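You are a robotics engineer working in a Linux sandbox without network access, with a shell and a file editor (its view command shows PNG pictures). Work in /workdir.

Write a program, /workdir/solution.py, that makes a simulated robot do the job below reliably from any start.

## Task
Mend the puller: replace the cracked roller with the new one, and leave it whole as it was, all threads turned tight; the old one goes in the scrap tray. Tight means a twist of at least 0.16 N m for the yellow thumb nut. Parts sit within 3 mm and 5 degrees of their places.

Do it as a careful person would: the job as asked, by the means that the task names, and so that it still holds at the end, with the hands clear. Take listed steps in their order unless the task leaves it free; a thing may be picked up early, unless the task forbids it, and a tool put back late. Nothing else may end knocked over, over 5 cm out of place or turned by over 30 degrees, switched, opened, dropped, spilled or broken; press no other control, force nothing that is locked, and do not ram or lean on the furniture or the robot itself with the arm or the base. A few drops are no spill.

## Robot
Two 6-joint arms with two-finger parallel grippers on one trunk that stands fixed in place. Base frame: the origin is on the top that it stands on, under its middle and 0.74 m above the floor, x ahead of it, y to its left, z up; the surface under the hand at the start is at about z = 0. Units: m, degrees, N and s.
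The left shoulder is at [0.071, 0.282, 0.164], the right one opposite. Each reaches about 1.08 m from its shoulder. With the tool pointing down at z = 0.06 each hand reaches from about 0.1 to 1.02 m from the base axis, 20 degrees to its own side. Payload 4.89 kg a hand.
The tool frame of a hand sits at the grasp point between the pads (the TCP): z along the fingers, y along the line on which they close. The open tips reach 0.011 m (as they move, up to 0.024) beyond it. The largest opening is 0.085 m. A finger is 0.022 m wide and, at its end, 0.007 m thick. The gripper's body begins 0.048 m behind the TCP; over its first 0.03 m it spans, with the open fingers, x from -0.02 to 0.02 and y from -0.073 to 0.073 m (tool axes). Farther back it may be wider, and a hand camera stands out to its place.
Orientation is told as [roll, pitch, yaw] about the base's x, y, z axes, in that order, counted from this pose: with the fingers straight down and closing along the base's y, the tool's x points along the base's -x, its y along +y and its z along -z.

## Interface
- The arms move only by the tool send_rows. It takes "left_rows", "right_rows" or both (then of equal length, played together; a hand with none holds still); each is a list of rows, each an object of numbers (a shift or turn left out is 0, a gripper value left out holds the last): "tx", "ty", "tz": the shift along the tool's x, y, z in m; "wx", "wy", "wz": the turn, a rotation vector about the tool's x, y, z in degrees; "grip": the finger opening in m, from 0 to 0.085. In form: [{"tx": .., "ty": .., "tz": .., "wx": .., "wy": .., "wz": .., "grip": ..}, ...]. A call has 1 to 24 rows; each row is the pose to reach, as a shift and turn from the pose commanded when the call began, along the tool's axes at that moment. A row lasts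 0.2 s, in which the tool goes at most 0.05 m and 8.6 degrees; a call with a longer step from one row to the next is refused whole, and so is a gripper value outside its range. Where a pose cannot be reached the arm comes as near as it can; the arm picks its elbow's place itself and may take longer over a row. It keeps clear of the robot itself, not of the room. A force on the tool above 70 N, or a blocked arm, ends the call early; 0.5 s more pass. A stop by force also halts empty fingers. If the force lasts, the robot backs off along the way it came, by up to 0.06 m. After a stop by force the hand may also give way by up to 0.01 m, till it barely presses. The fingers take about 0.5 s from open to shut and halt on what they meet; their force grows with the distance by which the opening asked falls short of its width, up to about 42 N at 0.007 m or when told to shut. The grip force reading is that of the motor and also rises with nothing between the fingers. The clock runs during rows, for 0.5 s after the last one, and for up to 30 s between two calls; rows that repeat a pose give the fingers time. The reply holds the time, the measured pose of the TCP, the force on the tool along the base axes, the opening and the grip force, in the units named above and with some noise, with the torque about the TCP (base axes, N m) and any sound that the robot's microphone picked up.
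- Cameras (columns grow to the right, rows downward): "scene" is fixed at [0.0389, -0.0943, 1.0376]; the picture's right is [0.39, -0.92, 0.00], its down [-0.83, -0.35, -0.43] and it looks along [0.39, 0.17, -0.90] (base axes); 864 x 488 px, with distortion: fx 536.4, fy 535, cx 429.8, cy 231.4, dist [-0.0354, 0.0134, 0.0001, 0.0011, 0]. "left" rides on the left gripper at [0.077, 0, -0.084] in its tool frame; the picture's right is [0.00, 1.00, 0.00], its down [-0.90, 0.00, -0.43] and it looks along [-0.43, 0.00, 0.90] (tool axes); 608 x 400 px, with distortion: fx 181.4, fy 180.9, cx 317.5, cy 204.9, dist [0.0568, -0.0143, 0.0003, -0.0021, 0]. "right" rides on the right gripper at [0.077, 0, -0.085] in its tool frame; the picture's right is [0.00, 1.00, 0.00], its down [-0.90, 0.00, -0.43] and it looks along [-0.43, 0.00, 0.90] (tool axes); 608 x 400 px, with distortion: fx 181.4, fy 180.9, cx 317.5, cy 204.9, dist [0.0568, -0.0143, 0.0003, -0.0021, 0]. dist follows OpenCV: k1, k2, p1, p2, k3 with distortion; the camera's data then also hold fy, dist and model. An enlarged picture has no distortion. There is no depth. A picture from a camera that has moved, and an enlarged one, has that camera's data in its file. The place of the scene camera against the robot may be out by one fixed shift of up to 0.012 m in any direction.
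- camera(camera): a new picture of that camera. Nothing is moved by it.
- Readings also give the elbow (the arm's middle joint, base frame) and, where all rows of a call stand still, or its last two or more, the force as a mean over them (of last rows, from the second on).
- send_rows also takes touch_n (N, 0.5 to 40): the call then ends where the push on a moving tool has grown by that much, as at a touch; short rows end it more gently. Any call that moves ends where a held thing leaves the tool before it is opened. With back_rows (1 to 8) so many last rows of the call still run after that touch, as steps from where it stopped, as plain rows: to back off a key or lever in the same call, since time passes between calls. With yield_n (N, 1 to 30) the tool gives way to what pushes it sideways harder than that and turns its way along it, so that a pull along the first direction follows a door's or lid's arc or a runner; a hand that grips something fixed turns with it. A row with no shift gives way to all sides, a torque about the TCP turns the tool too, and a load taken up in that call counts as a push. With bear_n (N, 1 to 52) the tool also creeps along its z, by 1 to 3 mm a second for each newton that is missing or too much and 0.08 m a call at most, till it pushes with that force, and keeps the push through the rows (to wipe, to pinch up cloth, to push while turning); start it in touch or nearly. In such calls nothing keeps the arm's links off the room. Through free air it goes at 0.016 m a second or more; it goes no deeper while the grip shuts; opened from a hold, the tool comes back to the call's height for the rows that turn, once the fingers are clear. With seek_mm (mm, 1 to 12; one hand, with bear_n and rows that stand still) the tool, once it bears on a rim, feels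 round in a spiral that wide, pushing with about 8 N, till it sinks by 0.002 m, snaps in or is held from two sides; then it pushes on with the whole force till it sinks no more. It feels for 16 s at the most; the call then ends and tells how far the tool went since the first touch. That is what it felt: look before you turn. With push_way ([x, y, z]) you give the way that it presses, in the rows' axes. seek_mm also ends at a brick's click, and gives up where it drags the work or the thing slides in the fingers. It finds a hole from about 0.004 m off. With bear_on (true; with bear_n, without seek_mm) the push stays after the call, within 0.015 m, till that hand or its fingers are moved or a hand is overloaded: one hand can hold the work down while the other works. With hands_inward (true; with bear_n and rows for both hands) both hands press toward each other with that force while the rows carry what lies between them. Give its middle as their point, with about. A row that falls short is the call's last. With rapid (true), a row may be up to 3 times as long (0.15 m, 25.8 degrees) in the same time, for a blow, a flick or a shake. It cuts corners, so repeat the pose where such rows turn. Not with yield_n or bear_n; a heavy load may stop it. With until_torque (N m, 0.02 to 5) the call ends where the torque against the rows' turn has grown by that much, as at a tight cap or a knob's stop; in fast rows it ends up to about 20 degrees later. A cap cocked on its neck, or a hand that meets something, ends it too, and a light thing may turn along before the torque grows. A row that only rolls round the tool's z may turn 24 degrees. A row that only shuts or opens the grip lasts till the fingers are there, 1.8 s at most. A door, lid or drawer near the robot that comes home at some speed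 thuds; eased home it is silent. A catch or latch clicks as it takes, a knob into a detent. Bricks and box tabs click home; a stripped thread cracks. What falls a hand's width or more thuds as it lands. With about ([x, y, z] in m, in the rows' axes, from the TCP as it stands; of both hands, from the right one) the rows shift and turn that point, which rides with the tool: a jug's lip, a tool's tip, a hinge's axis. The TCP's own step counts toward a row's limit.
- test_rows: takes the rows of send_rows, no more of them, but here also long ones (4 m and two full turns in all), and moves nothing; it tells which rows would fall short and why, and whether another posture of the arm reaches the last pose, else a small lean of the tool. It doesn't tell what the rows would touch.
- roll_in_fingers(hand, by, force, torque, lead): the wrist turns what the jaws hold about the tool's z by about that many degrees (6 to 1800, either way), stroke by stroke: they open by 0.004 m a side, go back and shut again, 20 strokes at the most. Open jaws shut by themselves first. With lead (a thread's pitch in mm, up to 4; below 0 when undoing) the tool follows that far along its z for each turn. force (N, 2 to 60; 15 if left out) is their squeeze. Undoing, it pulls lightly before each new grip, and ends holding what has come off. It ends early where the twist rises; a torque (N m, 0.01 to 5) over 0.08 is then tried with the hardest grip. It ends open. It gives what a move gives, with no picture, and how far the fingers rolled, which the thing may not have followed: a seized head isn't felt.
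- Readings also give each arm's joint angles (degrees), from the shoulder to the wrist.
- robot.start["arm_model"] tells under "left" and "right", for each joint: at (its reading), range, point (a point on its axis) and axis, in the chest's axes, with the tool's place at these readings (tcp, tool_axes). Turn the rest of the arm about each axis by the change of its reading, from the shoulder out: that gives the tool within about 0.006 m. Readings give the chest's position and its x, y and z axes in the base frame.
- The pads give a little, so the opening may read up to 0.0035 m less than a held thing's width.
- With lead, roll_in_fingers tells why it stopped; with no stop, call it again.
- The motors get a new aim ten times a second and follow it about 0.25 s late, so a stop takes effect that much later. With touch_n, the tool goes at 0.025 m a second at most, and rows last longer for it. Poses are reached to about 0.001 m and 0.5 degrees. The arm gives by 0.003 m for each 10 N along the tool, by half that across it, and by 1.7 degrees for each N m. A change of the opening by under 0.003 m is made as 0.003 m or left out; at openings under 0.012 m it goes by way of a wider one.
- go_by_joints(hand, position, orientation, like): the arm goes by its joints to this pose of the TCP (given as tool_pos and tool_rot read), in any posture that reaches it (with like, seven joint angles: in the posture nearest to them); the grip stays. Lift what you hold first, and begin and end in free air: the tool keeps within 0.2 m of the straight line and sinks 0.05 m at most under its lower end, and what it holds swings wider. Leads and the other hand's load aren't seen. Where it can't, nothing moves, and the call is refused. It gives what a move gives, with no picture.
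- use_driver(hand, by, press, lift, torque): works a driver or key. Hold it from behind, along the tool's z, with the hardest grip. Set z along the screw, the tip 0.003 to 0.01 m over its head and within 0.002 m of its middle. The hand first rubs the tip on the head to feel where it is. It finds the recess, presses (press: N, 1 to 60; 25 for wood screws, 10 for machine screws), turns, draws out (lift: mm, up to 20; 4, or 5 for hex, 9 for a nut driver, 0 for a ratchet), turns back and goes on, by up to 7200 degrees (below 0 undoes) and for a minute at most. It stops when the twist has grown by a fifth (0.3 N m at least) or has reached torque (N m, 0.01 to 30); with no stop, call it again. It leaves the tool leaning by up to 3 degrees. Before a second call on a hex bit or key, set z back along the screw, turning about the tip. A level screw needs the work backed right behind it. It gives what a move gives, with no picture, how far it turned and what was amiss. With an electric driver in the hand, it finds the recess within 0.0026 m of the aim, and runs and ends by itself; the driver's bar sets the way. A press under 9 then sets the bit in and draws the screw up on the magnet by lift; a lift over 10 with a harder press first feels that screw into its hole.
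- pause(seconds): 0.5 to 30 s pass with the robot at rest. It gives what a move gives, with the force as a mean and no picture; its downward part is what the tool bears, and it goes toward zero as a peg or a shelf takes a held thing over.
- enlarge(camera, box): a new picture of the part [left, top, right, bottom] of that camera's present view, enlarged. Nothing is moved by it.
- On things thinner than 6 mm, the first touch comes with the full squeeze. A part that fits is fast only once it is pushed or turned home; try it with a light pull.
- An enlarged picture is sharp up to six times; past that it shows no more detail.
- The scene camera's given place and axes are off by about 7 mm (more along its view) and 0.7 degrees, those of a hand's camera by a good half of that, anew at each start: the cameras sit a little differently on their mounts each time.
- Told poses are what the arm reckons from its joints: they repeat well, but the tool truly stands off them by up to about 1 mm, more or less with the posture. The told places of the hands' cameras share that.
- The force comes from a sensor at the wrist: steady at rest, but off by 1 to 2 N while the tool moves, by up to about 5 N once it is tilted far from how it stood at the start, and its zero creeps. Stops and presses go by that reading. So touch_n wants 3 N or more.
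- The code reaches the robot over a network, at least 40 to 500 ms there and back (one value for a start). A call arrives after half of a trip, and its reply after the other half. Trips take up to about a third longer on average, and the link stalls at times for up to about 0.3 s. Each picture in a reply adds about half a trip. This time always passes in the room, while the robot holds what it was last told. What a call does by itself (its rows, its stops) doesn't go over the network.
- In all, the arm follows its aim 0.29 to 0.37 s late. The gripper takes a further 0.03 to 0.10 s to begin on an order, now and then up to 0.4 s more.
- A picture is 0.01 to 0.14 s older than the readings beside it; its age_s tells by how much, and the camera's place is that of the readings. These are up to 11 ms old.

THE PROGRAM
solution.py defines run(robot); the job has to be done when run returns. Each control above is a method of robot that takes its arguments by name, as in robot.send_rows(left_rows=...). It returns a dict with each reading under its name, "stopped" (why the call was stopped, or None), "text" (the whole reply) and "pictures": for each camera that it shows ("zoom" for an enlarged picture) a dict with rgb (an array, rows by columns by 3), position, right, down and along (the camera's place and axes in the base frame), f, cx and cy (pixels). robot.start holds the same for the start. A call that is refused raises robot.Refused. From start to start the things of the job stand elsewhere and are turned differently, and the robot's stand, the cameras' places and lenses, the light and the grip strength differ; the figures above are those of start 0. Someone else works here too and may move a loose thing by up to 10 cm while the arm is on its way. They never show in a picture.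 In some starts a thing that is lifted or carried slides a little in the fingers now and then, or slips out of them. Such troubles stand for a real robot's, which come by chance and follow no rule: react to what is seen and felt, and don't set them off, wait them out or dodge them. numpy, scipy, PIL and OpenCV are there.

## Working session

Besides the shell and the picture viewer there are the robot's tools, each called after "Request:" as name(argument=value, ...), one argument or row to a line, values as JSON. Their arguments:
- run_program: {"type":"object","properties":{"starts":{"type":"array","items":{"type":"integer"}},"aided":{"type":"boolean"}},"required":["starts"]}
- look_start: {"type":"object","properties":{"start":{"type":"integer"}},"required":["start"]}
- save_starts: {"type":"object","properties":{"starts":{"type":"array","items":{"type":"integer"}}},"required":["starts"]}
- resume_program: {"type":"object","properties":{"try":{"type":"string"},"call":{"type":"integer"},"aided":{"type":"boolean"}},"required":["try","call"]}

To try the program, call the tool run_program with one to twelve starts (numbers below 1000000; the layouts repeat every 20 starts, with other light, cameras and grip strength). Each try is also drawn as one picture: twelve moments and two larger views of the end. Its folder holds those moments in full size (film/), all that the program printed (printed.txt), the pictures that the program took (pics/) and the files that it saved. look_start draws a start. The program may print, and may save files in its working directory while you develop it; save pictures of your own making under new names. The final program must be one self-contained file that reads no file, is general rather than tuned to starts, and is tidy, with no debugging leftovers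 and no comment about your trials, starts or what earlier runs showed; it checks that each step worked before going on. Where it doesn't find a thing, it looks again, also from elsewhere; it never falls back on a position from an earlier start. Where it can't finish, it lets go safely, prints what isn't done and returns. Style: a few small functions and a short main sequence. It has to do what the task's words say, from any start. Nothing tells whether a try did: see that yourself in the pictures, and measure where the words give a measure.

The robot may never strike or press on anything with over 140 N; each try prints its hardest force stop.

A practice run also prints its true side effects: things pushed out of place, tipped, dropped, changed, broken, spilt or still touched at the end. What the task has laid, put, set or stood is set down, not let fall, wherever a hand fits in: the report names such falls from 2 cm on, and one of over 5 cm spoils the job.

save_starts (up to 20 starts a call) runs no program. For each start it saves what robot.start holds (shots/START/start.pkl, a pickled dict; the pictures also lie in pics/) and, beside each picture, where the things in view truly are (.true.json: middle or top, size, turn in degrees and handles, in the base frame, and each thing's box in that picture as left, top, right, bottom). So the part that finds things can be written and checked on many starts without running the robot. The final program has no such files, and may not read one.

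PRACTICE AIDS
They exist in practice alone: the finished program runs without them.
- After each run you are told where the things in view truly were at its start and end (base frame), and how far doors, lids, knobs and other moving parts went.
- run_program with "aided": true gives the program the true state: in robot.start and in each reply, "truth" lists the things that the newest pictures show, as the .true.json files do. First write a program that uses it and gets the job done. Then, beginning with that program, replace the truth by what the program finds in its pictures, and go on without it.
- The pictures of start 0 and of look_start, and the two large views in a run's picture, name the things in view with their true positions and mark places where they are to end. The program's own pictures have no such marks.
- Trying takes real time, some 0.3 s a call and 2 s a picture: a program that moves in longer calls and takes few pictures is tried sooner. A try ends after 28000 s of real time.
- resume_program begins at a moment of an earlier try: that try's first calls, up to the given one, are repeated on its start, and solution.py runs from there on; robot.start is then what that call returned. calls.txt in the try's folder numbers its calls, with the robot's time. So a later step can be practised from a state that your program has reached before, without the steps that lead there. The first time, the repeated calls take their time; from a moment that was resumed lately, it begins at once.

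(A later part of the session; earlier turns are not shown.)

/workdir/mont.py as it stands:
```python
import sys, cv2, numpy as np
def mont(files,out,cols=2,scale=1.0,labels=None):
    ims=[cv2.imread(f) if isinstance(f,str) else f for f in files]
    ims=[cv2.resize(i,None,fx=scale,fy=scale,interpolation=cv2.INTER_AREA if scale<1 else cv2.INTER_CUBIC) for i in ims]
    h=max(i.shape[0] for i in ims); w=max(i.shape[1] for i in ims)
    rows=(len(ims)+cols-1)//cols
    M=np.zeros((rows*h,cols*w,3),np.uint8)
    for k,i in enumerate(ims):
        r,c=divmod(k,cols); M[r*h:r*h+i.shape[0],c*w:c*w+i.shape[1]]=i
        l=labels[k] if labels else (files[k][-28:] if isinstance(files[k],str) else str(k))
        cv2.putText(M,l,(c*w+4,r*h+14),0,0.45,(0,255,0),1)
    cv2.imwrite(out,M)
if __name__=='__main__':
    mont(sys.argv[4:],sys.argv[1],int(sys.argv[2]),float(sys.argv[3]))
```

View /workdir/v/a.png

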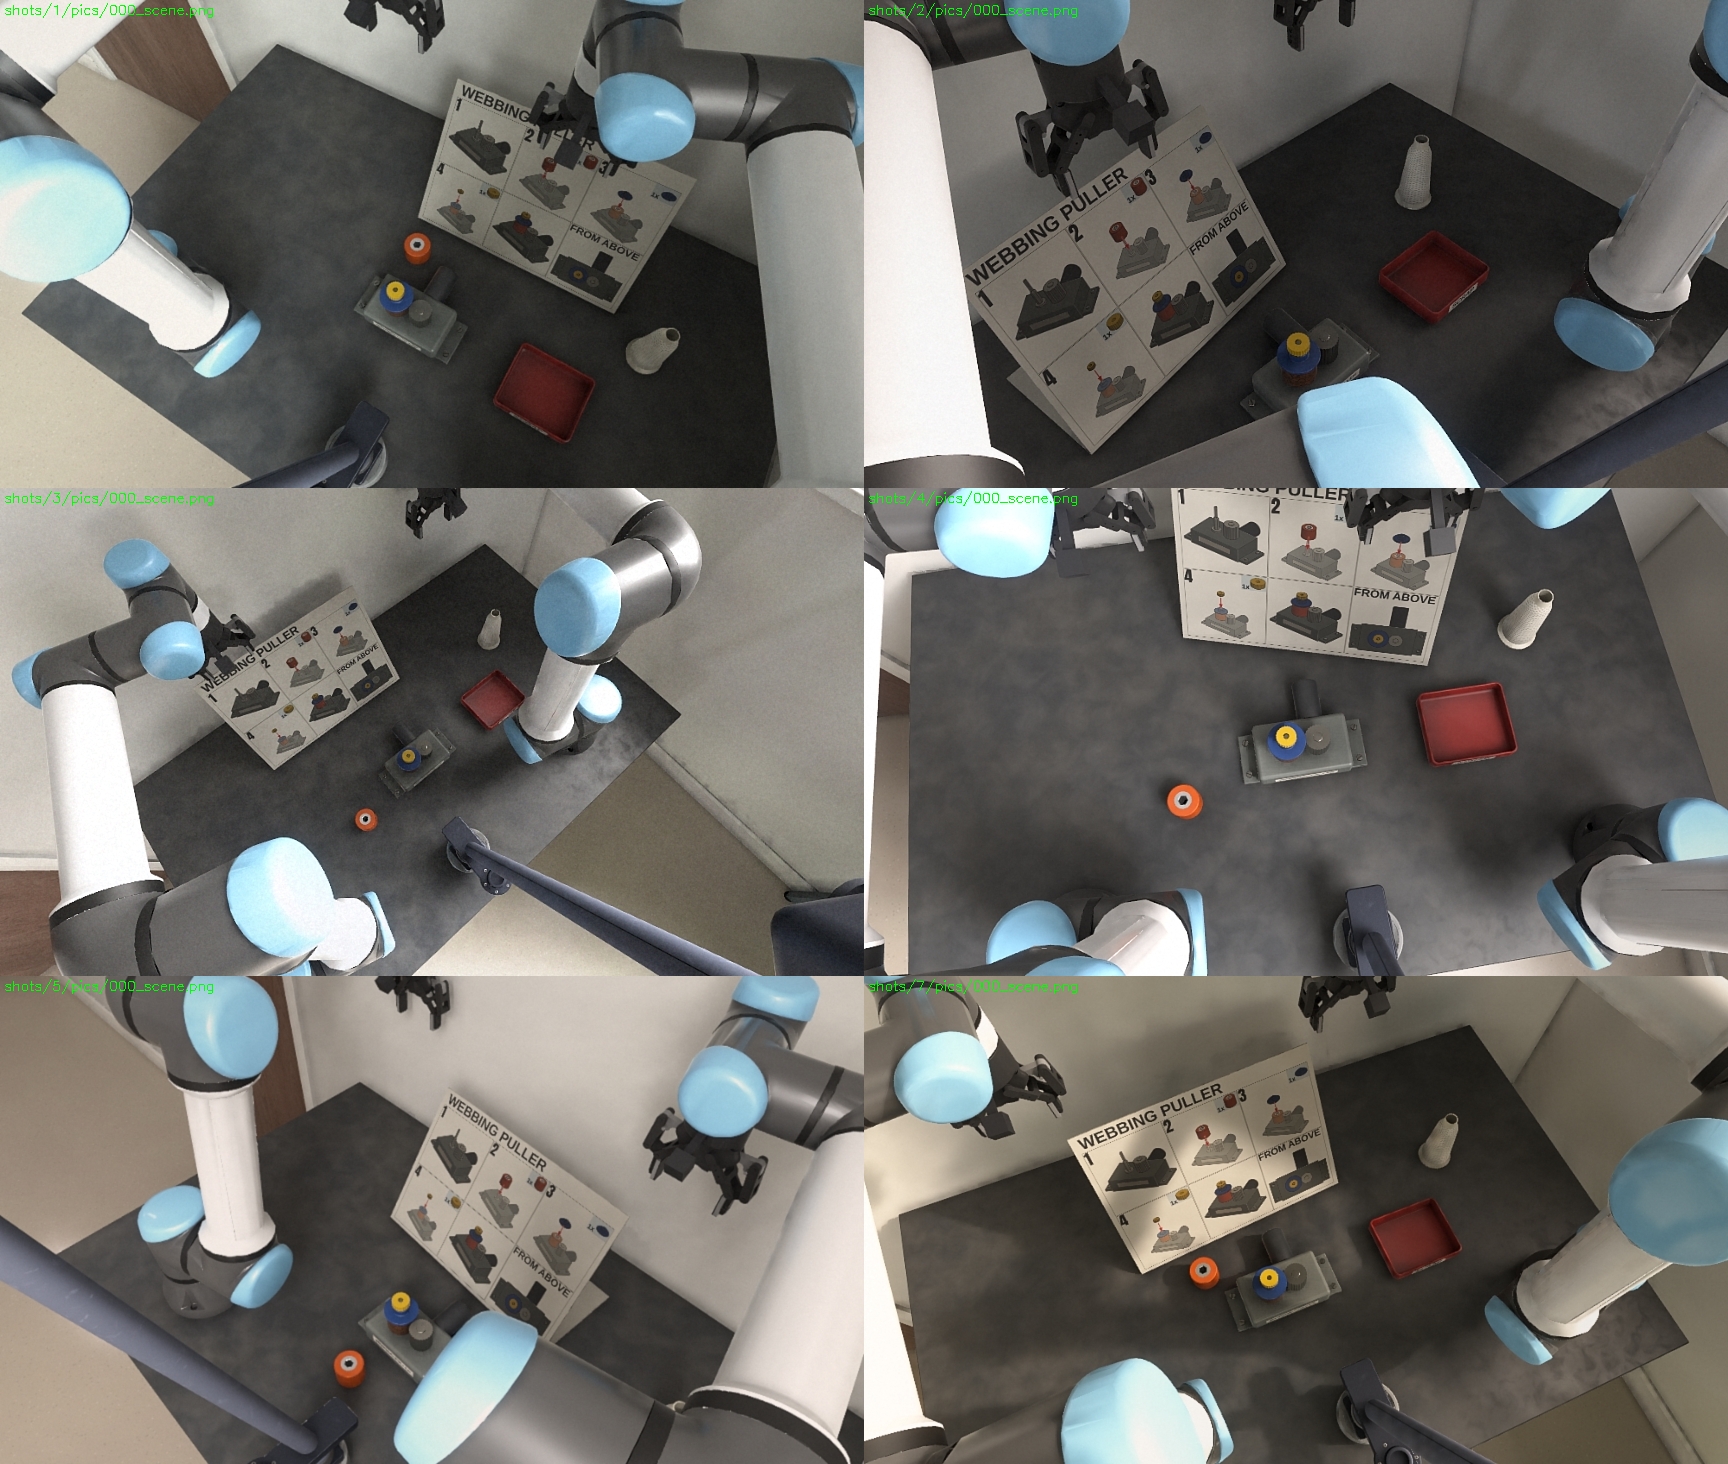

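View /workdir/v/b.png

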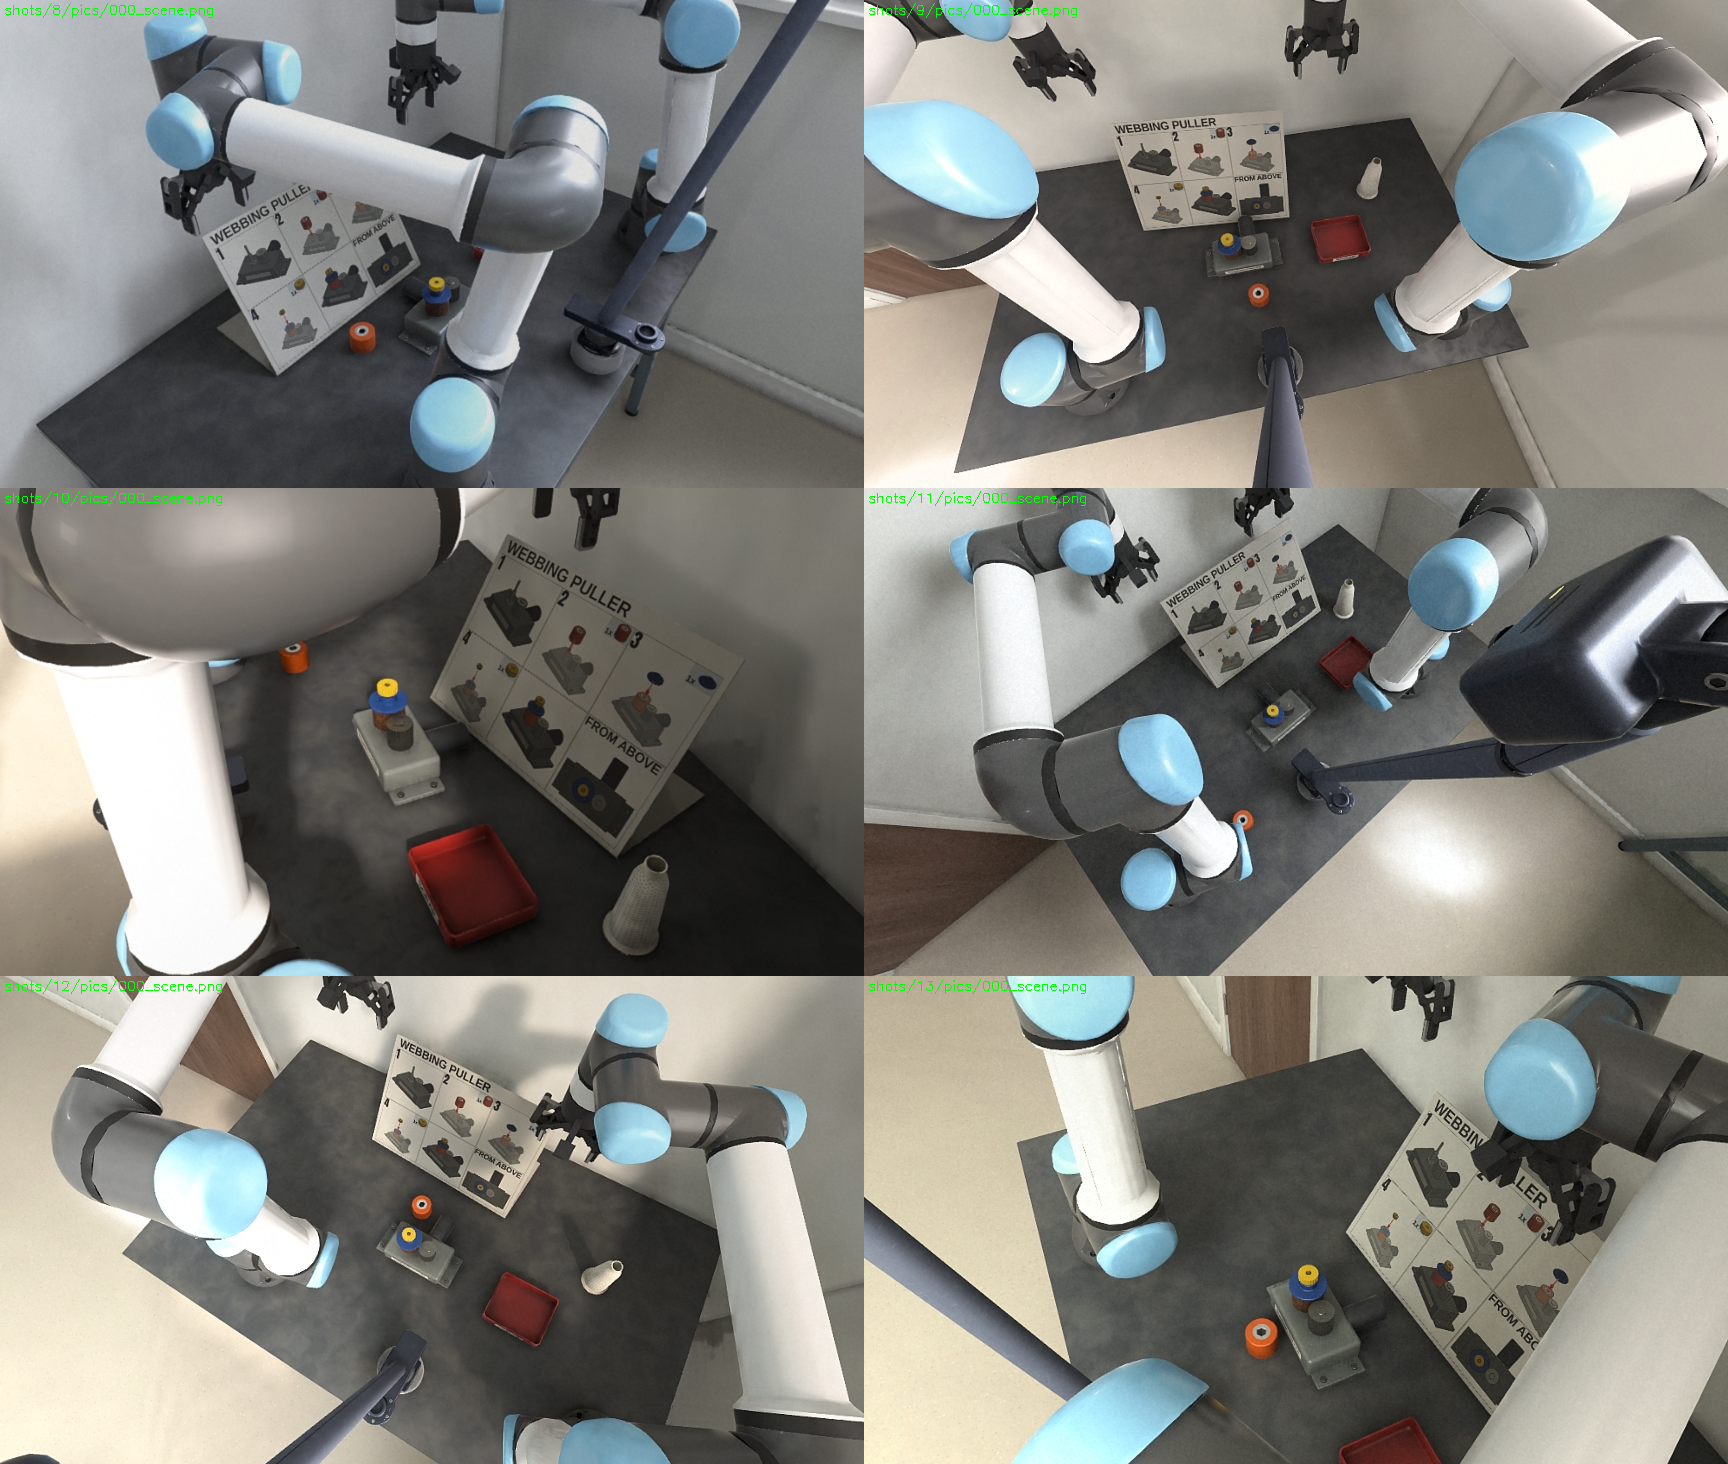

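View /workdir/v/c.png

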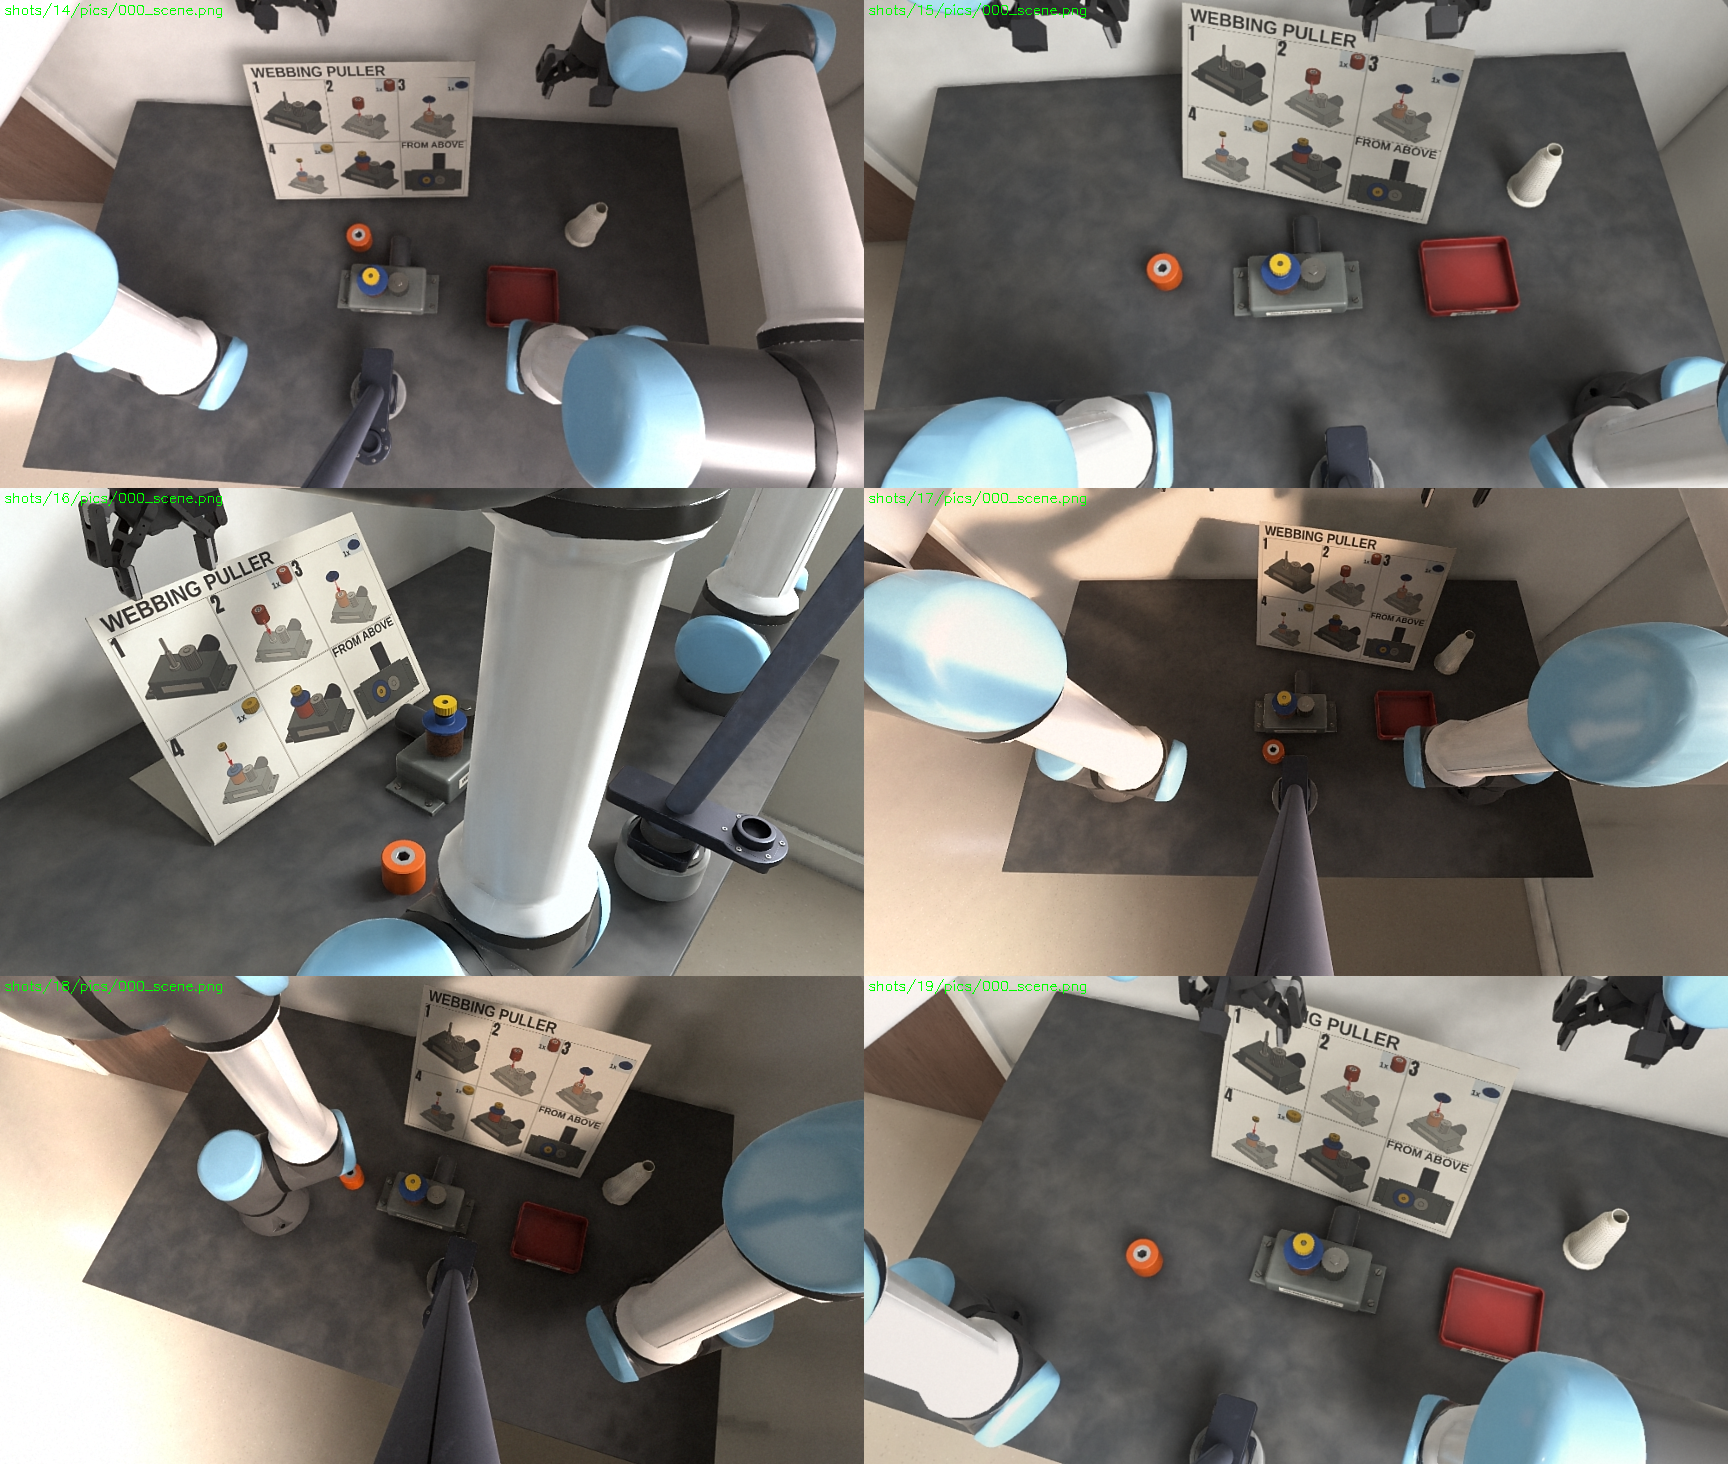

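```bash
cd /workdir; cat > solution.py <<'E'
import numpy as np, cv2
def run(robot):
    for box in ([80,20,440,360],[380,180,500,330],[370,335,440,415],[100,110,260,230],[210,70,330,190],[290,30,400,150],[250,160,370,280],[320,120,440,240]):
        r=robot.enlarge(camera='scene',box=box)
        print(r.keys(), r['text'])
        p=r['pictures']['zoom']
        print({k:(v if k!='rgb' else v.shape) for k,v in p.items()})
    print([m for m in dir(robot) if not m.startswith('_')])
E
```

```text
(no output)
```

Request:
run_program(
  starts=[16],
  aided=true,
)

```text
start 16: the program ran to its end; ended at 6 s after 8 calls; force stops 0; side effects: none; picture: runs/002_start16/film.png
truly, at the start (base frame, m): new roller middle [0.226, 0.198, 0.02], turned -98.0 degrees; guide flange middle [0.3, 0.024, 0.098], turned -90.0 degrees; yellow thumb nut middle [0.3, 0.024, 0.114], turned -90.0 degrees; cracked roller middle [0.3, 0.024, 0.07], turned -90.0 degrees; scrap tray top [0.3, -0.27, 0.004], turned 90.0 degrees; leaflet middle [0.532, 0.093, 0.133], turned -91.0 degrees; thread cone middle [0.453, -0.4, 0.068], turned 3.0 degrees; scrap tray middle [0.3, -0.27, 0.015], turned -90.0 degrees
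truly, at the end (base frame, m): new roller middle [0.226, 0.198, 0.02], turned -98.0 degrees; guide flange middle [0.3, 0.024, 0.098], turned -90.0 degrees; yellow thumb nut middle [0.3, 0.024, 0.114], turned -90.0 degrees; cracked roller middle [0.3, 0.024, 0.07], turned -90.0 degrees; scrap tray top [0.3, -0.27, 0.004], turned 90.0 degrees; leaflet middle [0.532, 0.093, 0.133], turned -91.0 degrees; thread cone middle [0.453, -0.4, 0.068], turned 3.0 degrees; scrap tray middle [0.3, -0.27, 0.015], turned -90.0 degrees
e_s': 0.028, 'rgb': (486, 864, 3)}
dict_keys(['stopped', 'text', '6.03 times; it has an f, cx and cy of its own', 'truth', 'pictures']) 6.03 times; it has an f, cx and cy of its own
{'position': array([-0.1039,  0.5881,  0.6194]), 'right': array([-0.7892, -0.6141,  0.    ]), 'down': array([-0.3767,  0.484 , -0.7898]), 'along': array([ 0.4851, -0.6233, -0.6133]), 'f': 3971.2, 'cx': 582.3, 'cy': -626.7, 'age_s': 0.05, 'rgb': (486, 864, 3)}
dict_keys(['stopped', 'text', '4.00 times; it has an f, cx and cy of its own', 'truth', 'pictures']) 4.00 times; it has an f, cx and cy of its own
{'position': array([-0.1039,  0.5881,  0.6194]), 'right': array([-0.7892, -0.6141,  0.    ]), 'down': array([-0.3767,  0.484 , -0.7898]), 'along': array([ 0.4851, -0.6233, -0.6133]), 'f': 2634.2, 'cx': 1439.0, 'cy': 491.8, 'age_s': 0.038, 'rgb': (486, 864, 3)}
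dict_keys(['stopped', 'text', '4.01 times; it has an f, cx and cy of its own', 'truth', 'pictures']) 4.01 times; it has an f, cx and cy of its own
{'position': array([-0.1039,  0.5881,  0.6194]), 'right': array([-0.7892, -0.6141,  0.    ]), 'down': array([-0.3767,  0.484 , -0.7898]), 'along': array([ 0.4851, -0.6233, -0.6133]), 'f': 2641.8, 'cx': 1076.1, 'cy': 652.9, 'age_s': 0.023, 'rgb': (486, 864, 3)}
dict_keys(['stopped', 'text', '4.01 times; it has an f, cx and cy of its own', 'truth', 'pictures']) 4.01 times; it has an f, cx and cy of its own
{'position': array([-0.1039,  0.5881,  0.6194]), 'right': array([-0.7892, -0.6141,  0.    ]), 'down': array([-0.3767,  0.484 , -0.7898]), 'along': array([ 0.4851, -0.6233, -0.6133]), 'f': 2639.9, 'cx': 773.5, 'cy': 813.5, 'age_s': 0.035, 'rgb': (486, 864, 3)}
dict_keys(['stopped', 'text', '4.03 times; it has an f, cx and cy of its own', 'truth', 'pictures']) 4.03 times; it has an f, cx and cy of its own
{'position': array([-0.1039,  0.5881,  0.6194]), 'right': array([-0.7892, -0.6141,  0.    ]), 'down': array([-0.3767,  0.484 , -0.7898]), 'along': array([ 0.4851, -0.6233, -0.6133]), 'f': 2655.1, 'cx': 916.4, 'cy': 289.4, 'age_s': 0.027, 'rgb': (486, 864, 3)}
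dict_keys(['stopped', 'text', '4.04 times; it has an f, cx and cy of its own', 'truth', 'pictures']) 4.04 times; it has an f, cx and cy of its own
{'position': array([-0.1039,  0.5881,  0.6194]), 'right': array([-0.7892, -0.6141,  0.    ]), 'down': array([-0.3767,  0.484 , -0.7898]), 'along': array([ 0.4851, -0.6233, -0.6133]), 'f': 2659.0, 'cx': 633.4, 'cy': 451.7, 'age_s': 0.035, 'rgb': (486, 864, 3)}
['Refused', 'start']
```

```bash
cd /workdir; ls -R runs/002_start16; cat runs/002_start16/calls.txt; python3 mont.py v/a.png 2 1 runs/002_start16/pics/*zoom.png
```

```text
runs/002_start16:
calls.txt
film
film.png
pics
printed.txt
solution.py

runs/002_start16/film:
00_0s.png
01_0s.png
02_0s.png
03_5s.png
04_5s.png
05_5s.png
06_5s.png
07_5s.png
08_5s.png
09_6s.png
10_6s.png
11_6s.png

runs/002_start16/pics:
000_left.json
000_left.png
000_right.json
000_right.png
000_scene.json
000_scene.png
001_zoom.json
001_zoom.png
002_zoom.json
002_zoom.png
003_zoom.json
003_zoom.png
004_zoom.json
004_zoom.png
005_zoom.json
005_zoom.png
006_zoom.json
006_zoom.png
007_zoom.json
007_zoom.png
008_zoom.json
008_zoom.png
1 0.3 s enlarge
2 0.9 s enlarge
3 1.6 s enlarge
4 2.3 s enlarge
5 3.0 s enlarge
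6 3.7 s enlarge
7 4.4 s enlarge
8 5.1 s enlarge
```

View /workdir/v/a.png

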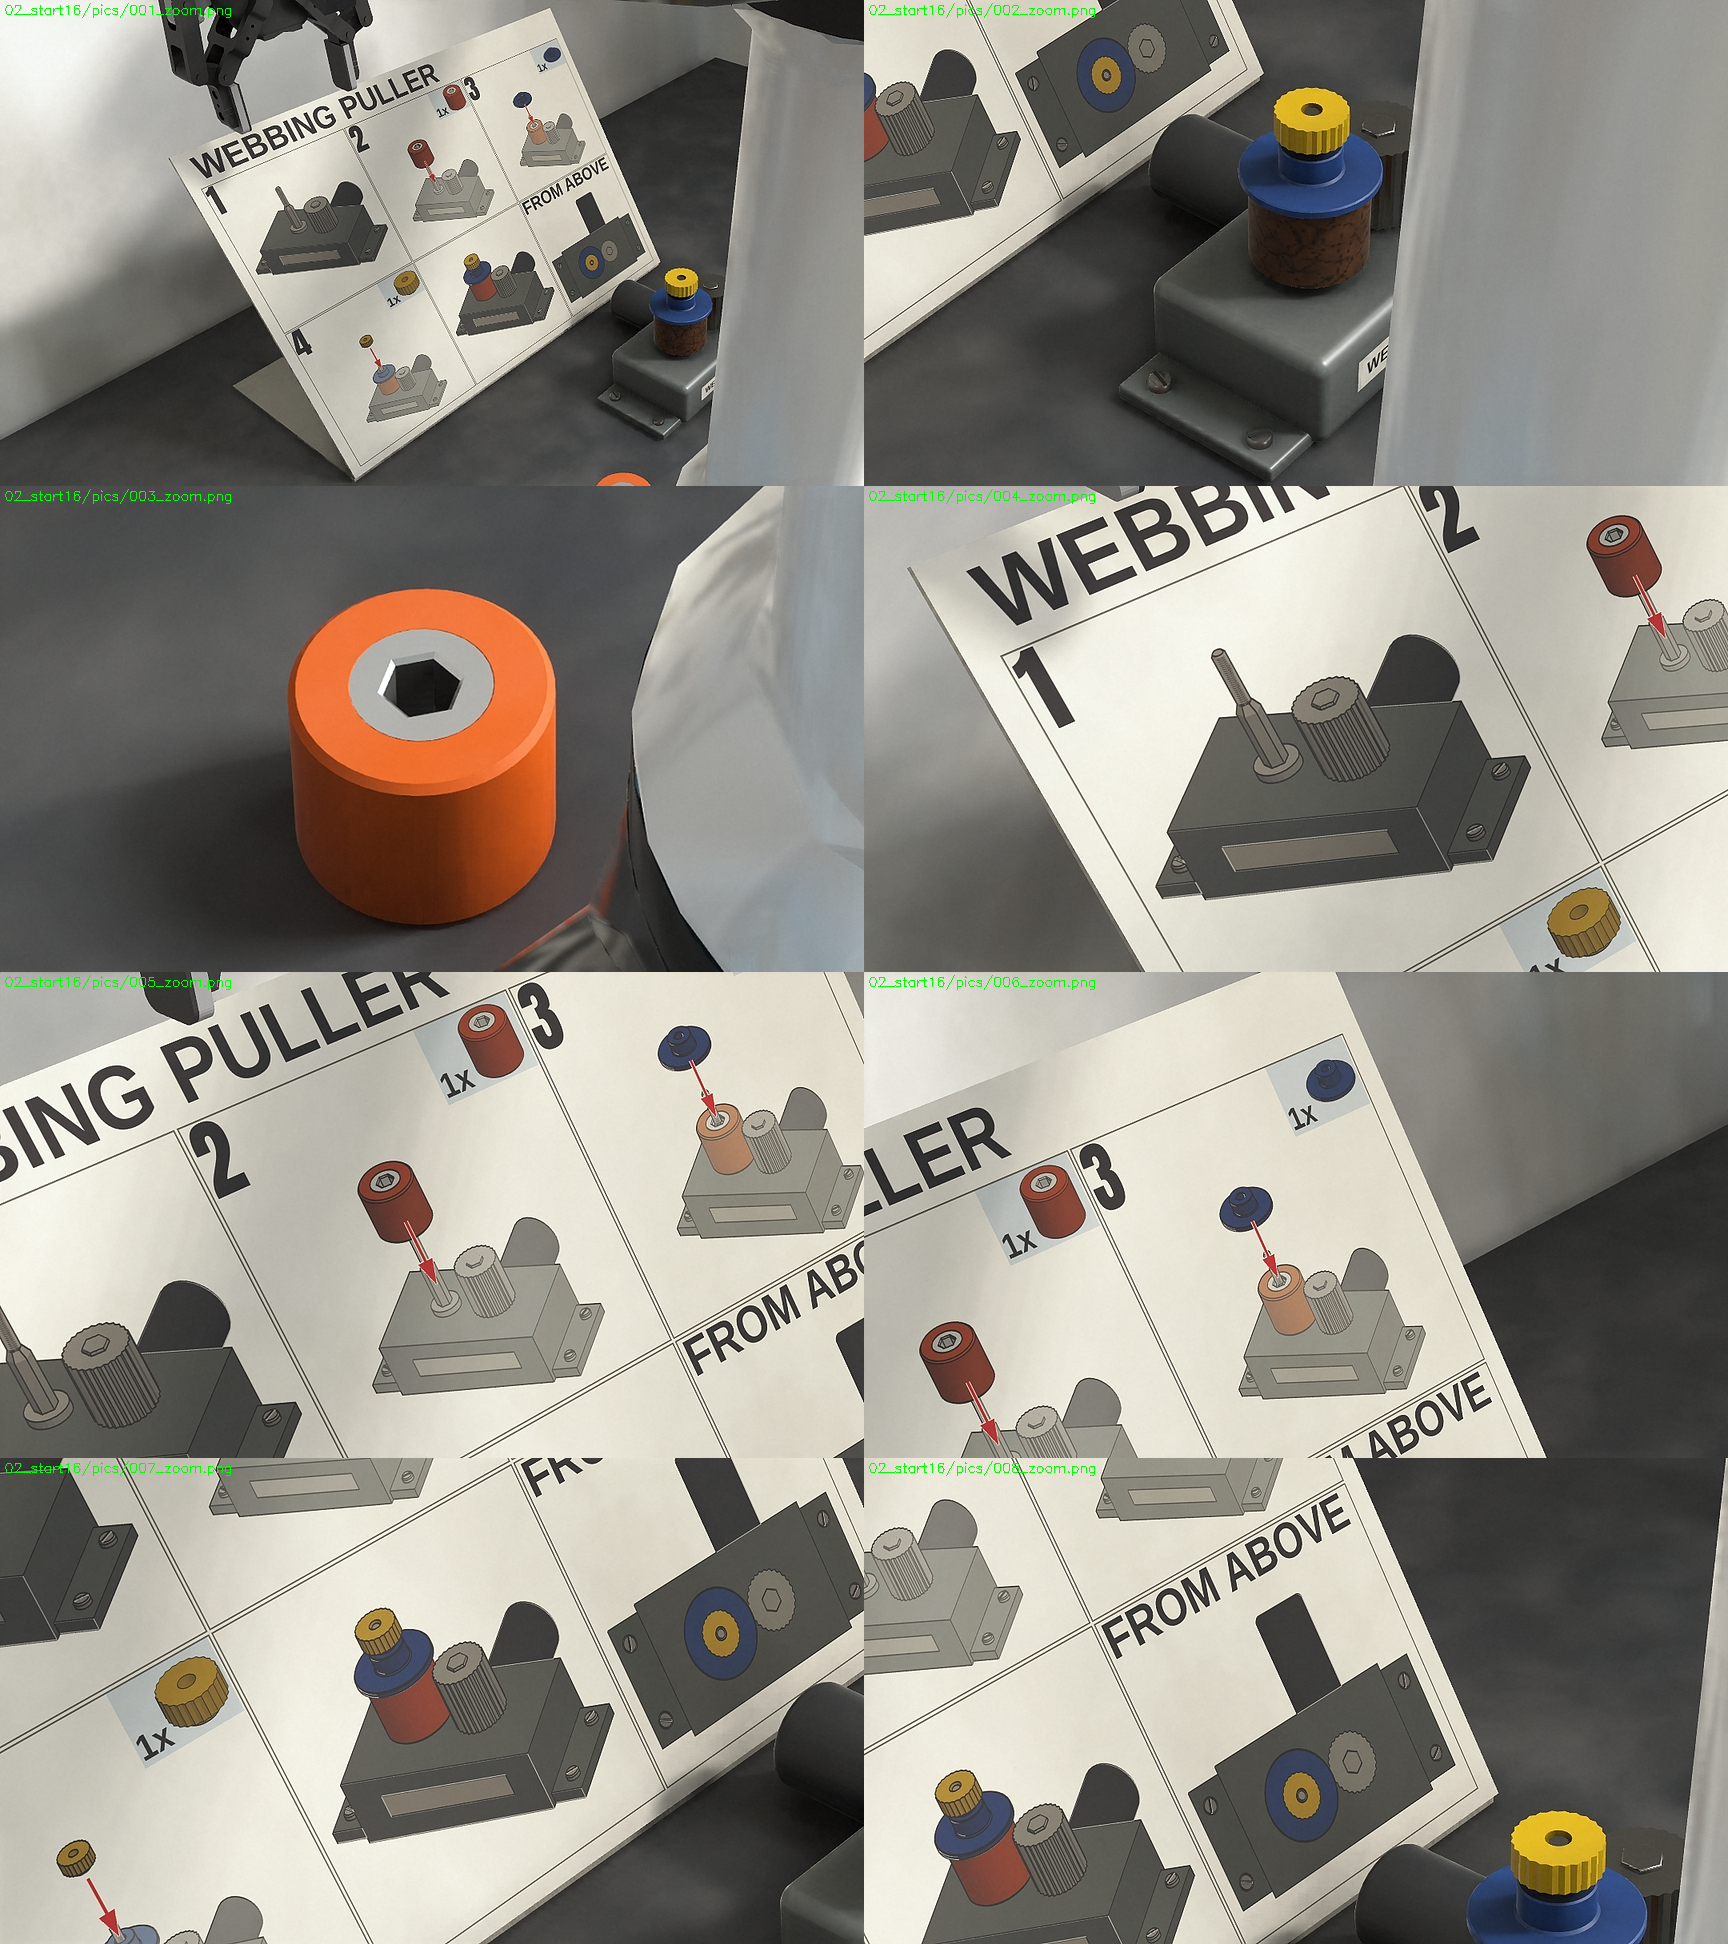

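```bash
cd /workdir; python3 -c "
import pickle,numpy as np
from scipy.spatial.transform import Rotation as Ro
np.set_printoptions(precision=4,suppress=True,linewidth=200)
for i in range(20):
    try: s=pickle.load(open(f'shots/{i}/start.pkl','rb'))
    except: continue
    print(i,'L',s['left_tool_pos'],s['left_tool_rot'],'R',s['right_tool_pos'],s['right_tool_rot'],s['chest position'], s['arm_model']['left']['point'][0])
    for h in ('left','right'):
        p=s['pictures'][h]; R=Ro.from_euler('xyz',s[h+'_tool_rot'],degrees=True).as_matrix()@np.diag([-1,1,-1])
        print('    ',h,R.T@(p['position']-s[h+'_tool_pos']),R.T@p['along'],p['rgb'].shape,p['f'],p['cx'],p['cy'],p.get('dist'),p.get('model'))
    p=s['pictures']['scene']; print('     scene',p['position'],p['rgb'].shape,p['f'],p.get('model'))
"; python3 mont.py v/a.png 3 1 shots/{1,2,3,4,5,7,8,9,10}/pics/000_right.png
```

```text
0 L [0.6493, 0.3336, 0.3176] [0.0, 0.0, 0.0] R [0.5253, -0.1978, 0.3516] [0.0, 0.0, 0.0] [-0.0, 0.0002, 0.1642] [0.06, 0.42, 0.0]
     left [ 0.0763  0.0001 -0.0851] [-0.4309  0.001   0.9024] (400, 608, 3) 181.4 317.5 204.9 [ 0.0568 -0.0143  0.0003 -0.0021  0.    ] radial
     right [ 0.0768  0.0005 -0.0851] [-0.4309  0.0012  0.9024] (400, 608, 3) 181.4 317.5 204.9 [ 0.0568 -0.0143  0.0003 -0.0021  0.    ] radial
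     scene [ 0.0389 -0.0943  1.0376] (488, 864, 3) 536.4 radial
1 L [0.5168, 0.2179, 0.3944] [0.0, 0.1, 0.0] R [0.4646, -0.0979, 0.3757] [0.0, -0.1, 0.0] [0.0, -0.0001, 0.164] [0.06, 0.42, 0.0]
     left [ 0.0766  0.     -0.085 ] [-0.4322  0.0016  0.9017] (400, 608, 3) 181.4 317.5 204.9 [ 0.0568 -0.0143  0.0003 -0.0021  0.    ] radial
     right [ 0.0764 -0.0004 -0.0848] [-0.431   0.002   0.9024] (400, 608, 3) 181.4 317.5 204.9 [ 0.0568 -0.0143  0.0003 -0.0021  0.    ] radial
     scene [ 0.0066 -0.1521  0.9945] (488, 864, 3) 550.9 radial
2 L [0.4525, 0.1442, 0.3984] [0.0, 0.0, 0.0] R [0.5156, -0.2215, 0.3857] [0.0, 0.0, 0.0] [0.0, 0.0002, 0.164] [0.06, 0.42, 0.0]
     left [ 0.0773  0.     -0.0854] [-0.4306  0.0003  0.9025] (400, 608, 3) 181.4 317.5 204.9 [ 0.0568 -0.0143  0.0003 -0.0021  0.    ] radial
     right [ 0.0772 -0.0002 -0.0849] [-0.4308  0.0004  0.9024] (400, 608, 3) 181.4 317.5 204.9 [ 0.0568 -0.0143  0.0003 -0.0021  0.    ] radial
     scene [-0.0691  0.3458  0.8609] (488, 864, 3) 658.8 radial
3 L [0.5896, 0.1551, 0.3175] [-0.1, -0.1, 0.0] R [0.6142, -0.411, 0.3026] [0.0, 0.0, 0.0] [0.0001, -0.0, 0.1641] [0.06, 0.42, 0.0]
     left [ 0.0765 -0.0006 -0.0849] [-0.4309  0.0016  0.9024] (400, 608, 3) 181.4 317.5 204.9 [ 0.0568 -0.0143  0.0003 -0.0021  0.    ] radial
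     right [ 0.0764 -0.0003 -0.0849] [-0.4318  0.0008  0.9019] (400, 608, 3) 181.4 317.5 204.9 [ 0.0568 -0.0143  0.0003 -0.0021  0.    ] radial
     scene [0.0275 0.0981 1.0278] (488, 864, 3) 400.0 radial
4 L [0.4987, 0.2578, 0.3663] [-0.1, -0.1, 0.0] R [0.4656, -0.0959, 0.3657] [0.1, -0.1, -0.1] [-0.0, -0.0, 0.164] [0.06, 0.42, 0.0]
     left [ 0.0773  0.0001 -0.0851] [-0.4292 -0.001   0.9032] (400, 608, 3) 181.4 317.5 204.9 [ 0.0568 -0.0143  0.0003 -0.0021  0.    ] radial
     right [ 0.077  -0.0002 -0.0846] [-0.4298 -0.0009  0.9029] (400, 608, 3) 181.4 317.5 204.9 [ 0.0568 -0.0143  0.0003 -0.0021  0.    ] radial
     scene [0.0767 0.0861 1.0098] (488, 864, 3) 624.1 radial
5 L [0.6412, 0.4339, 0.3241] [-0.1, 0.1, 0.0] R [0.5243, -0.1998, 0.3917] [0.0, 0.0, 0.0] [-0.0001, 0.0, 0.164] [0.06, 0.42, 0.0]
     left [ 0.0762  0.0001 -0.0853] [-0.4308  0.0006  0.9024] (400, 608, 3) 181.4 317.5 204.9 [ 0.0568 -0.0143  0.0003 -0.0021  0.    ] radial
     right [ 0.0768  0.0006 -0.0851] [-0.4308 -0.0002  0.9024] (400, 608, 3) 181.4 317.5 204.9 [ 0.0568 -0.0143  0.0003 -0.0021  0.    ] radial
     scene [-0.1109 -0.3548  0.9805] (488, 864, 3) 621.4 radial
7 L [0.5205, 0.3265, 0.3561] [-0.1, 0.0, 0.0] R [0.535, -0.1701, 0.3418] [0.0, 0.0, 0.0] [-0.0001, -0.0001, 0.1641] [0.06, 0.42, 0.0]
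     left [ 0.0766  0.0002 -0.0852] [-0.4289  0.0018  0.9033] (400, 608, 3) 181.4 317.5 204.9 [ 0.0568 -0.0143  0.0003 -0.0021  0.    ] radial
     right [ 0.077   0.0003 -0.0849] [-0.4303  0.0015  0.9026] (400, 608, 3) 181.4 317.5 204.9 [ 0.0568 -0.0143  0.0003 -0.0021  0.    ] radial
     scene [-0.0158  0.1486  1.0027] (488, 864, 3) 553.9 radial
8 L [0.4824, 0.4422, 0.4017] [0.0, 0.0, 0.0] R [0.4727, -0.042, 0.3712] [0.0, 0.0, 0.0] [-0.0001, -0.0001, 0.1638] [0.06, 0.42, 0.0]
     left [ 0.0771  0.     -0.0851] [-0.4311 -0.0018  0.9023] (400, 608, 3) 181.4 317.5 204.9 [ 0.0568 -0.0143  0.0003 -0.0021  0.    ] radial
     right [ 0.0765 -0.0003 -0.0847] [-0.43   -0.0007  0.9028] (400, 608, 3) 181.4 317.5 204.9 [ 0.0568 -0.0143  0.0003 -0.0021  0.    ] radial
     scene [-0.239   0.8936  0.998 ] (488, 864, 3) 658.8 radial
9 L [0.6564, 0.3761, 0.3119] [0.0, -0.1, 0.0] R [0.5274, -0.1908, 0.3782] [0.0, 0.0, 0.0] [0.0001, 0.0001, 0.1639] [0.06, 0.42, 0.0]
     left [ 0.0773 -0.0001 -0.085 ] [-0.4303 -0.0019  0.9028] (400, 608, 3) 181.4 317.5 204.9 [ 0.0568 -0.0143  0.0003 -0.0021  0.    ] radial
     right [ 0.077  -0.0005 -0.085 ] [-0.4311 -0.0011  0.9023] (400, 608, 3) 181.4 317.5 204.9 [ 0.0568 -0.0143  0.0003 -0.0021  0.    ] radial
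     scene [-0.0853 -0.0142  0.8295] (488, 864, 3) 325.7 radial
10 L [0.5332, 0.3702, 0.346] [0.0, 0.0, 0.1] R [0.4702, -0.0661, 0.4012] [0.0, 0.0, 0.1] [-0.0001, 0.0, 0.164] [0.06, 0.42, 0.0]
     left [ 0.0768  0.0005 -0.0853] [-0.4302  0.      0.9028] (400, 608, 3) 181.4 317.5 204.9 [ 0.0568 -0.0143  0.0003 -0.0021  0.    ] radial
     right [ 0.0773  0.0002 -0.0849] [-0.43   -0.0005  0.9029] (400, 608, 3) 181.4 317.5 204.9 [ 0.0568 -0.0143  0.0003 -0.0021  0.    ] radial
     scene [ 0.0638 -0.6463  0.7116] (488, 864, 3) 646.9 radial
11 L [0.5583, 0.0581, 0.3427] [-0.1, 0.1, 0.0] R [0.5127, -0.2813, 0.3432] [0.2, 0.1, 0.1] [0.0001, -0.0001, 0.1641] [0.06, 0.42, 0.0]
     left [ 0.0759  0.0002 -0.0851] [-0.4314 -0.0001  0.9023] (400, 608, 3) 181.4 317.5 204.9 [ 0.0568 -0.0143  0.0003 -0.0021  0.    ] radial
     right [ 0.0765  0.0004 -0.0852] [-0.4305 -0.0004  0.9027] (400, 608, 3) 181.4 317.5 204.9 [ 0.0568 -0.0143  0.0003 -0.0021  0.    ] radial
     scene [-0.0999  0.162   1.0382] (488, 864, 3) 379.3 radial
12 L [0.5313, 0.3883, 0.381] [0.0, 0.0, 0.0] R [0.4675, -0.084, 0.3576] [0.0, 0.0, 0.0] [0.0, 0.0, 0.164] [0.06, 0.42, 0.0]
     left [ 0.0769 -0.0001 -0.0851] [-0.4299  0.0012  0.9029] (400, 608, 3) 181.4 317.5 204.9 [ 0.0568 -0.0143  0.0003 -0.0021  0.    ] radial
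     right [ 0.0768  0.     -0.085 ] [-0.4314  0.0016  0.9022] (400, 608, 3) 181.4 317.5 204.9 [ 0.0568 -0.0143  0.0003 -0.0021  0.    ] radial
     scene [-0.0043 -0.0768  1.0231] (488, 864, 3) 428.2 radial
13 L [0.576, 0.3428, 0.3561] [0.0, 0.0, 0.1] R [0.4696, -0.0701, 0.3937] [0.1, 0.0, 0.0] [0.0001, -0.0001, 0.1639] [0.06, 0.42, 0.0]
     left [ 0.0771  0.0001 -0.085 ] [-0.4292 -0.0002  0.9032] (400, 608, 3) 181.4 317.5 204.9 [ 0.0568 -0.0143  0.0003 -0.0021  0.    ] radial
     right [ 0.077  -0.0002 -0.0852] [-0.4288  0.0004  0.9034] (400, 608, 3) 181.4 317.5 204.9 [ 0.0568 -0.0143  0.0003 -0.0021  0.    ] radial
     scene [ 0.0456 -0.3895  0.9244] (488, 864, 3) 658.8 radial
14 L [0.5387, 0.1546, 0.367] [0.0, 0.2, -0.1] R [0.4712, -0.3038, 0.3232] [0.1, 0.0, 0.2] [-0.0, 0.0001, 0.1641] [0.06, 0.42, 0.0]
     left [ 0.0771 -0.     -0.0849] [-0.4321  0.0001  0.9019] (400, 608, 3) 181.4 317.5 204.9 [ 0.0568 -0.0143  0.0003 -0.0021  0.    ] radial
     right [ 0.077  -0.0002 -0.085 ] [-0.4325 -0.0005  0.9017] (400, 608, 3) 181.4 317.5 204.9 [ 0.0568 -0.0143  0.0003 -0.0021  0.    ] radial
     scene [-0.0284 -0.0875  0.9923] (488, 864, 3) 482.1 radial
15 L [0.4787, 0.2924, 0.4056] [0.0, 0.0, 0.0] R [0.466, -0.0896, 0.409] [0.0, 0.0, 0.0] [-0.0001, 0.0001, 0.1638] [0.06, 0.42, 0.0]
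     left [ 0.0771 -0.0002 -0.0852] [-0.4306  0.0001  0.9026] (400, 608, 3) 181.4 317.5 204.9 [ 0.0568 -0.0143  0.0003 -0.0021  0.    ] radial
     right [ 0.0771 -0.0003 -0.085 ] [-0.4305  0.0005  0.9026] (400, 608, 3) 181.4 317.5 204.9 [ 0.0568 -0.0143  0.0003 -0.0021  0.    ] radial
     scene [-0.0119  0.0665  0.9774] (488, 864, 3) 636.5 radial
16 L [0.5108, 0.2327, 0.3136] [0.0, 0.0, 0.0] R [0.4979, -0.259, 0.3791] [0.1, 0.0, -0.1] [0.0, -0.0001, 0.164] [0.06, 0.42, 0.0]
     left [ 0.0764 -0.0001 -0.0853] [-0.4299 -0.0004  0.9029] (400, 608, 3) 181.4 317.5 204.9 [ 0.0568 -0.0143  0.0003 -0.0021  0.    ] radial
     right [ 0.0769  0.0001 -0.0849] [-0.431  -0.0013  0.9023] (400, 608, 3) 181.4 317.5 204.9 [ 0.0568 -0.0143  0.0003 -0.0021  0.    ] radial
     scene [-0.1039  0.5881  0.6194] (488, 864, 3) 658.8 radial
17 L [0.5229, 0.2025, 0.3739] [-0.1, 0.0, 0.1] R [0.4846, -0.2824, 0.3711] [0.0, 0.0, 0.0] [0.0, -0.0001, 0.1639] [0.06, 0.42, 0.0]
     left [ 0.0765 -0.0001 -0.0849] [-0.4301 -0.0004  0.9029] (400, 608, 3) 181.4 317.5 204.9 [ 0.0568 -0.0143  0.0003 -0.0021  0.    ] radial
     right [ 0.0765 -0.0001 -0.0848] [-0.4306  0.0001  0.9026] (400, 608, 3) 181.4 317.5 204.9 [ 0.0568 -0.0143  0.0003 -0.0021  0.    ] radial
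     scene [-0.0989 -0.0001  0.818 ] (488, 864, 3) 351.1 radial
18 L [0.5188, 0.5981, 0.3239] [0.0, 0.0, 0.0] R [0.4743, 0.0137, 0.3954] [0.0, 0.0, 0.0] [-0.0, -0.0001, 0.1638] [0.06, 0.42, 0.0]
     left [ 0.0765 -0.0003 -0.0852] [-0.4283  0.0003  0.9036] (400, 608, 3) 181.4 317.5 204.9 [ 0.0568 -0.0143  0.0003 -0.0021  0.    ] radial
     right [ 0.0765 -0.0001 -0.0848] [-0.4281  0.0005  0.9037] (400, 608, 3) 181.4 317.5 204.9 [ 0.0568 -0.0143  0.0003 -0.0021  0.    ] radial
     scene [-0.104   0.0163  0.8163] (488, 864, 3) 392.7 radial
19 L [0.4652, 0.0934, 0.3531] [-0.1, 0.0, 0.0] R [0.5165, -0.3207, 0.3909] [0.0, 0.1, 0.0] [-0.0002, 0.0, 0.1642] [0.06, 0.42, 0.0]
     left [ 0.0773  0.0002 -0.0849] [-0.4306  0.0009  0.9025] (400, 608, 3) 181.4 317.5 204.9 [ 0.0568 -0.0143  0.0003 -0.0021  0.    ] radial
     right [ 0.0776 -0.0005 -0.0849] [-0.4302 -0.0002  0.9028] (400, 608, 3) 181.4 317.5 204.9 [ 0.0568 -0.0143  0.0003 -0.0021  0.    ] radial
     scene [-0.0291 -0.1178  0.9965] (488, 864, 3) 658.8 radial
```

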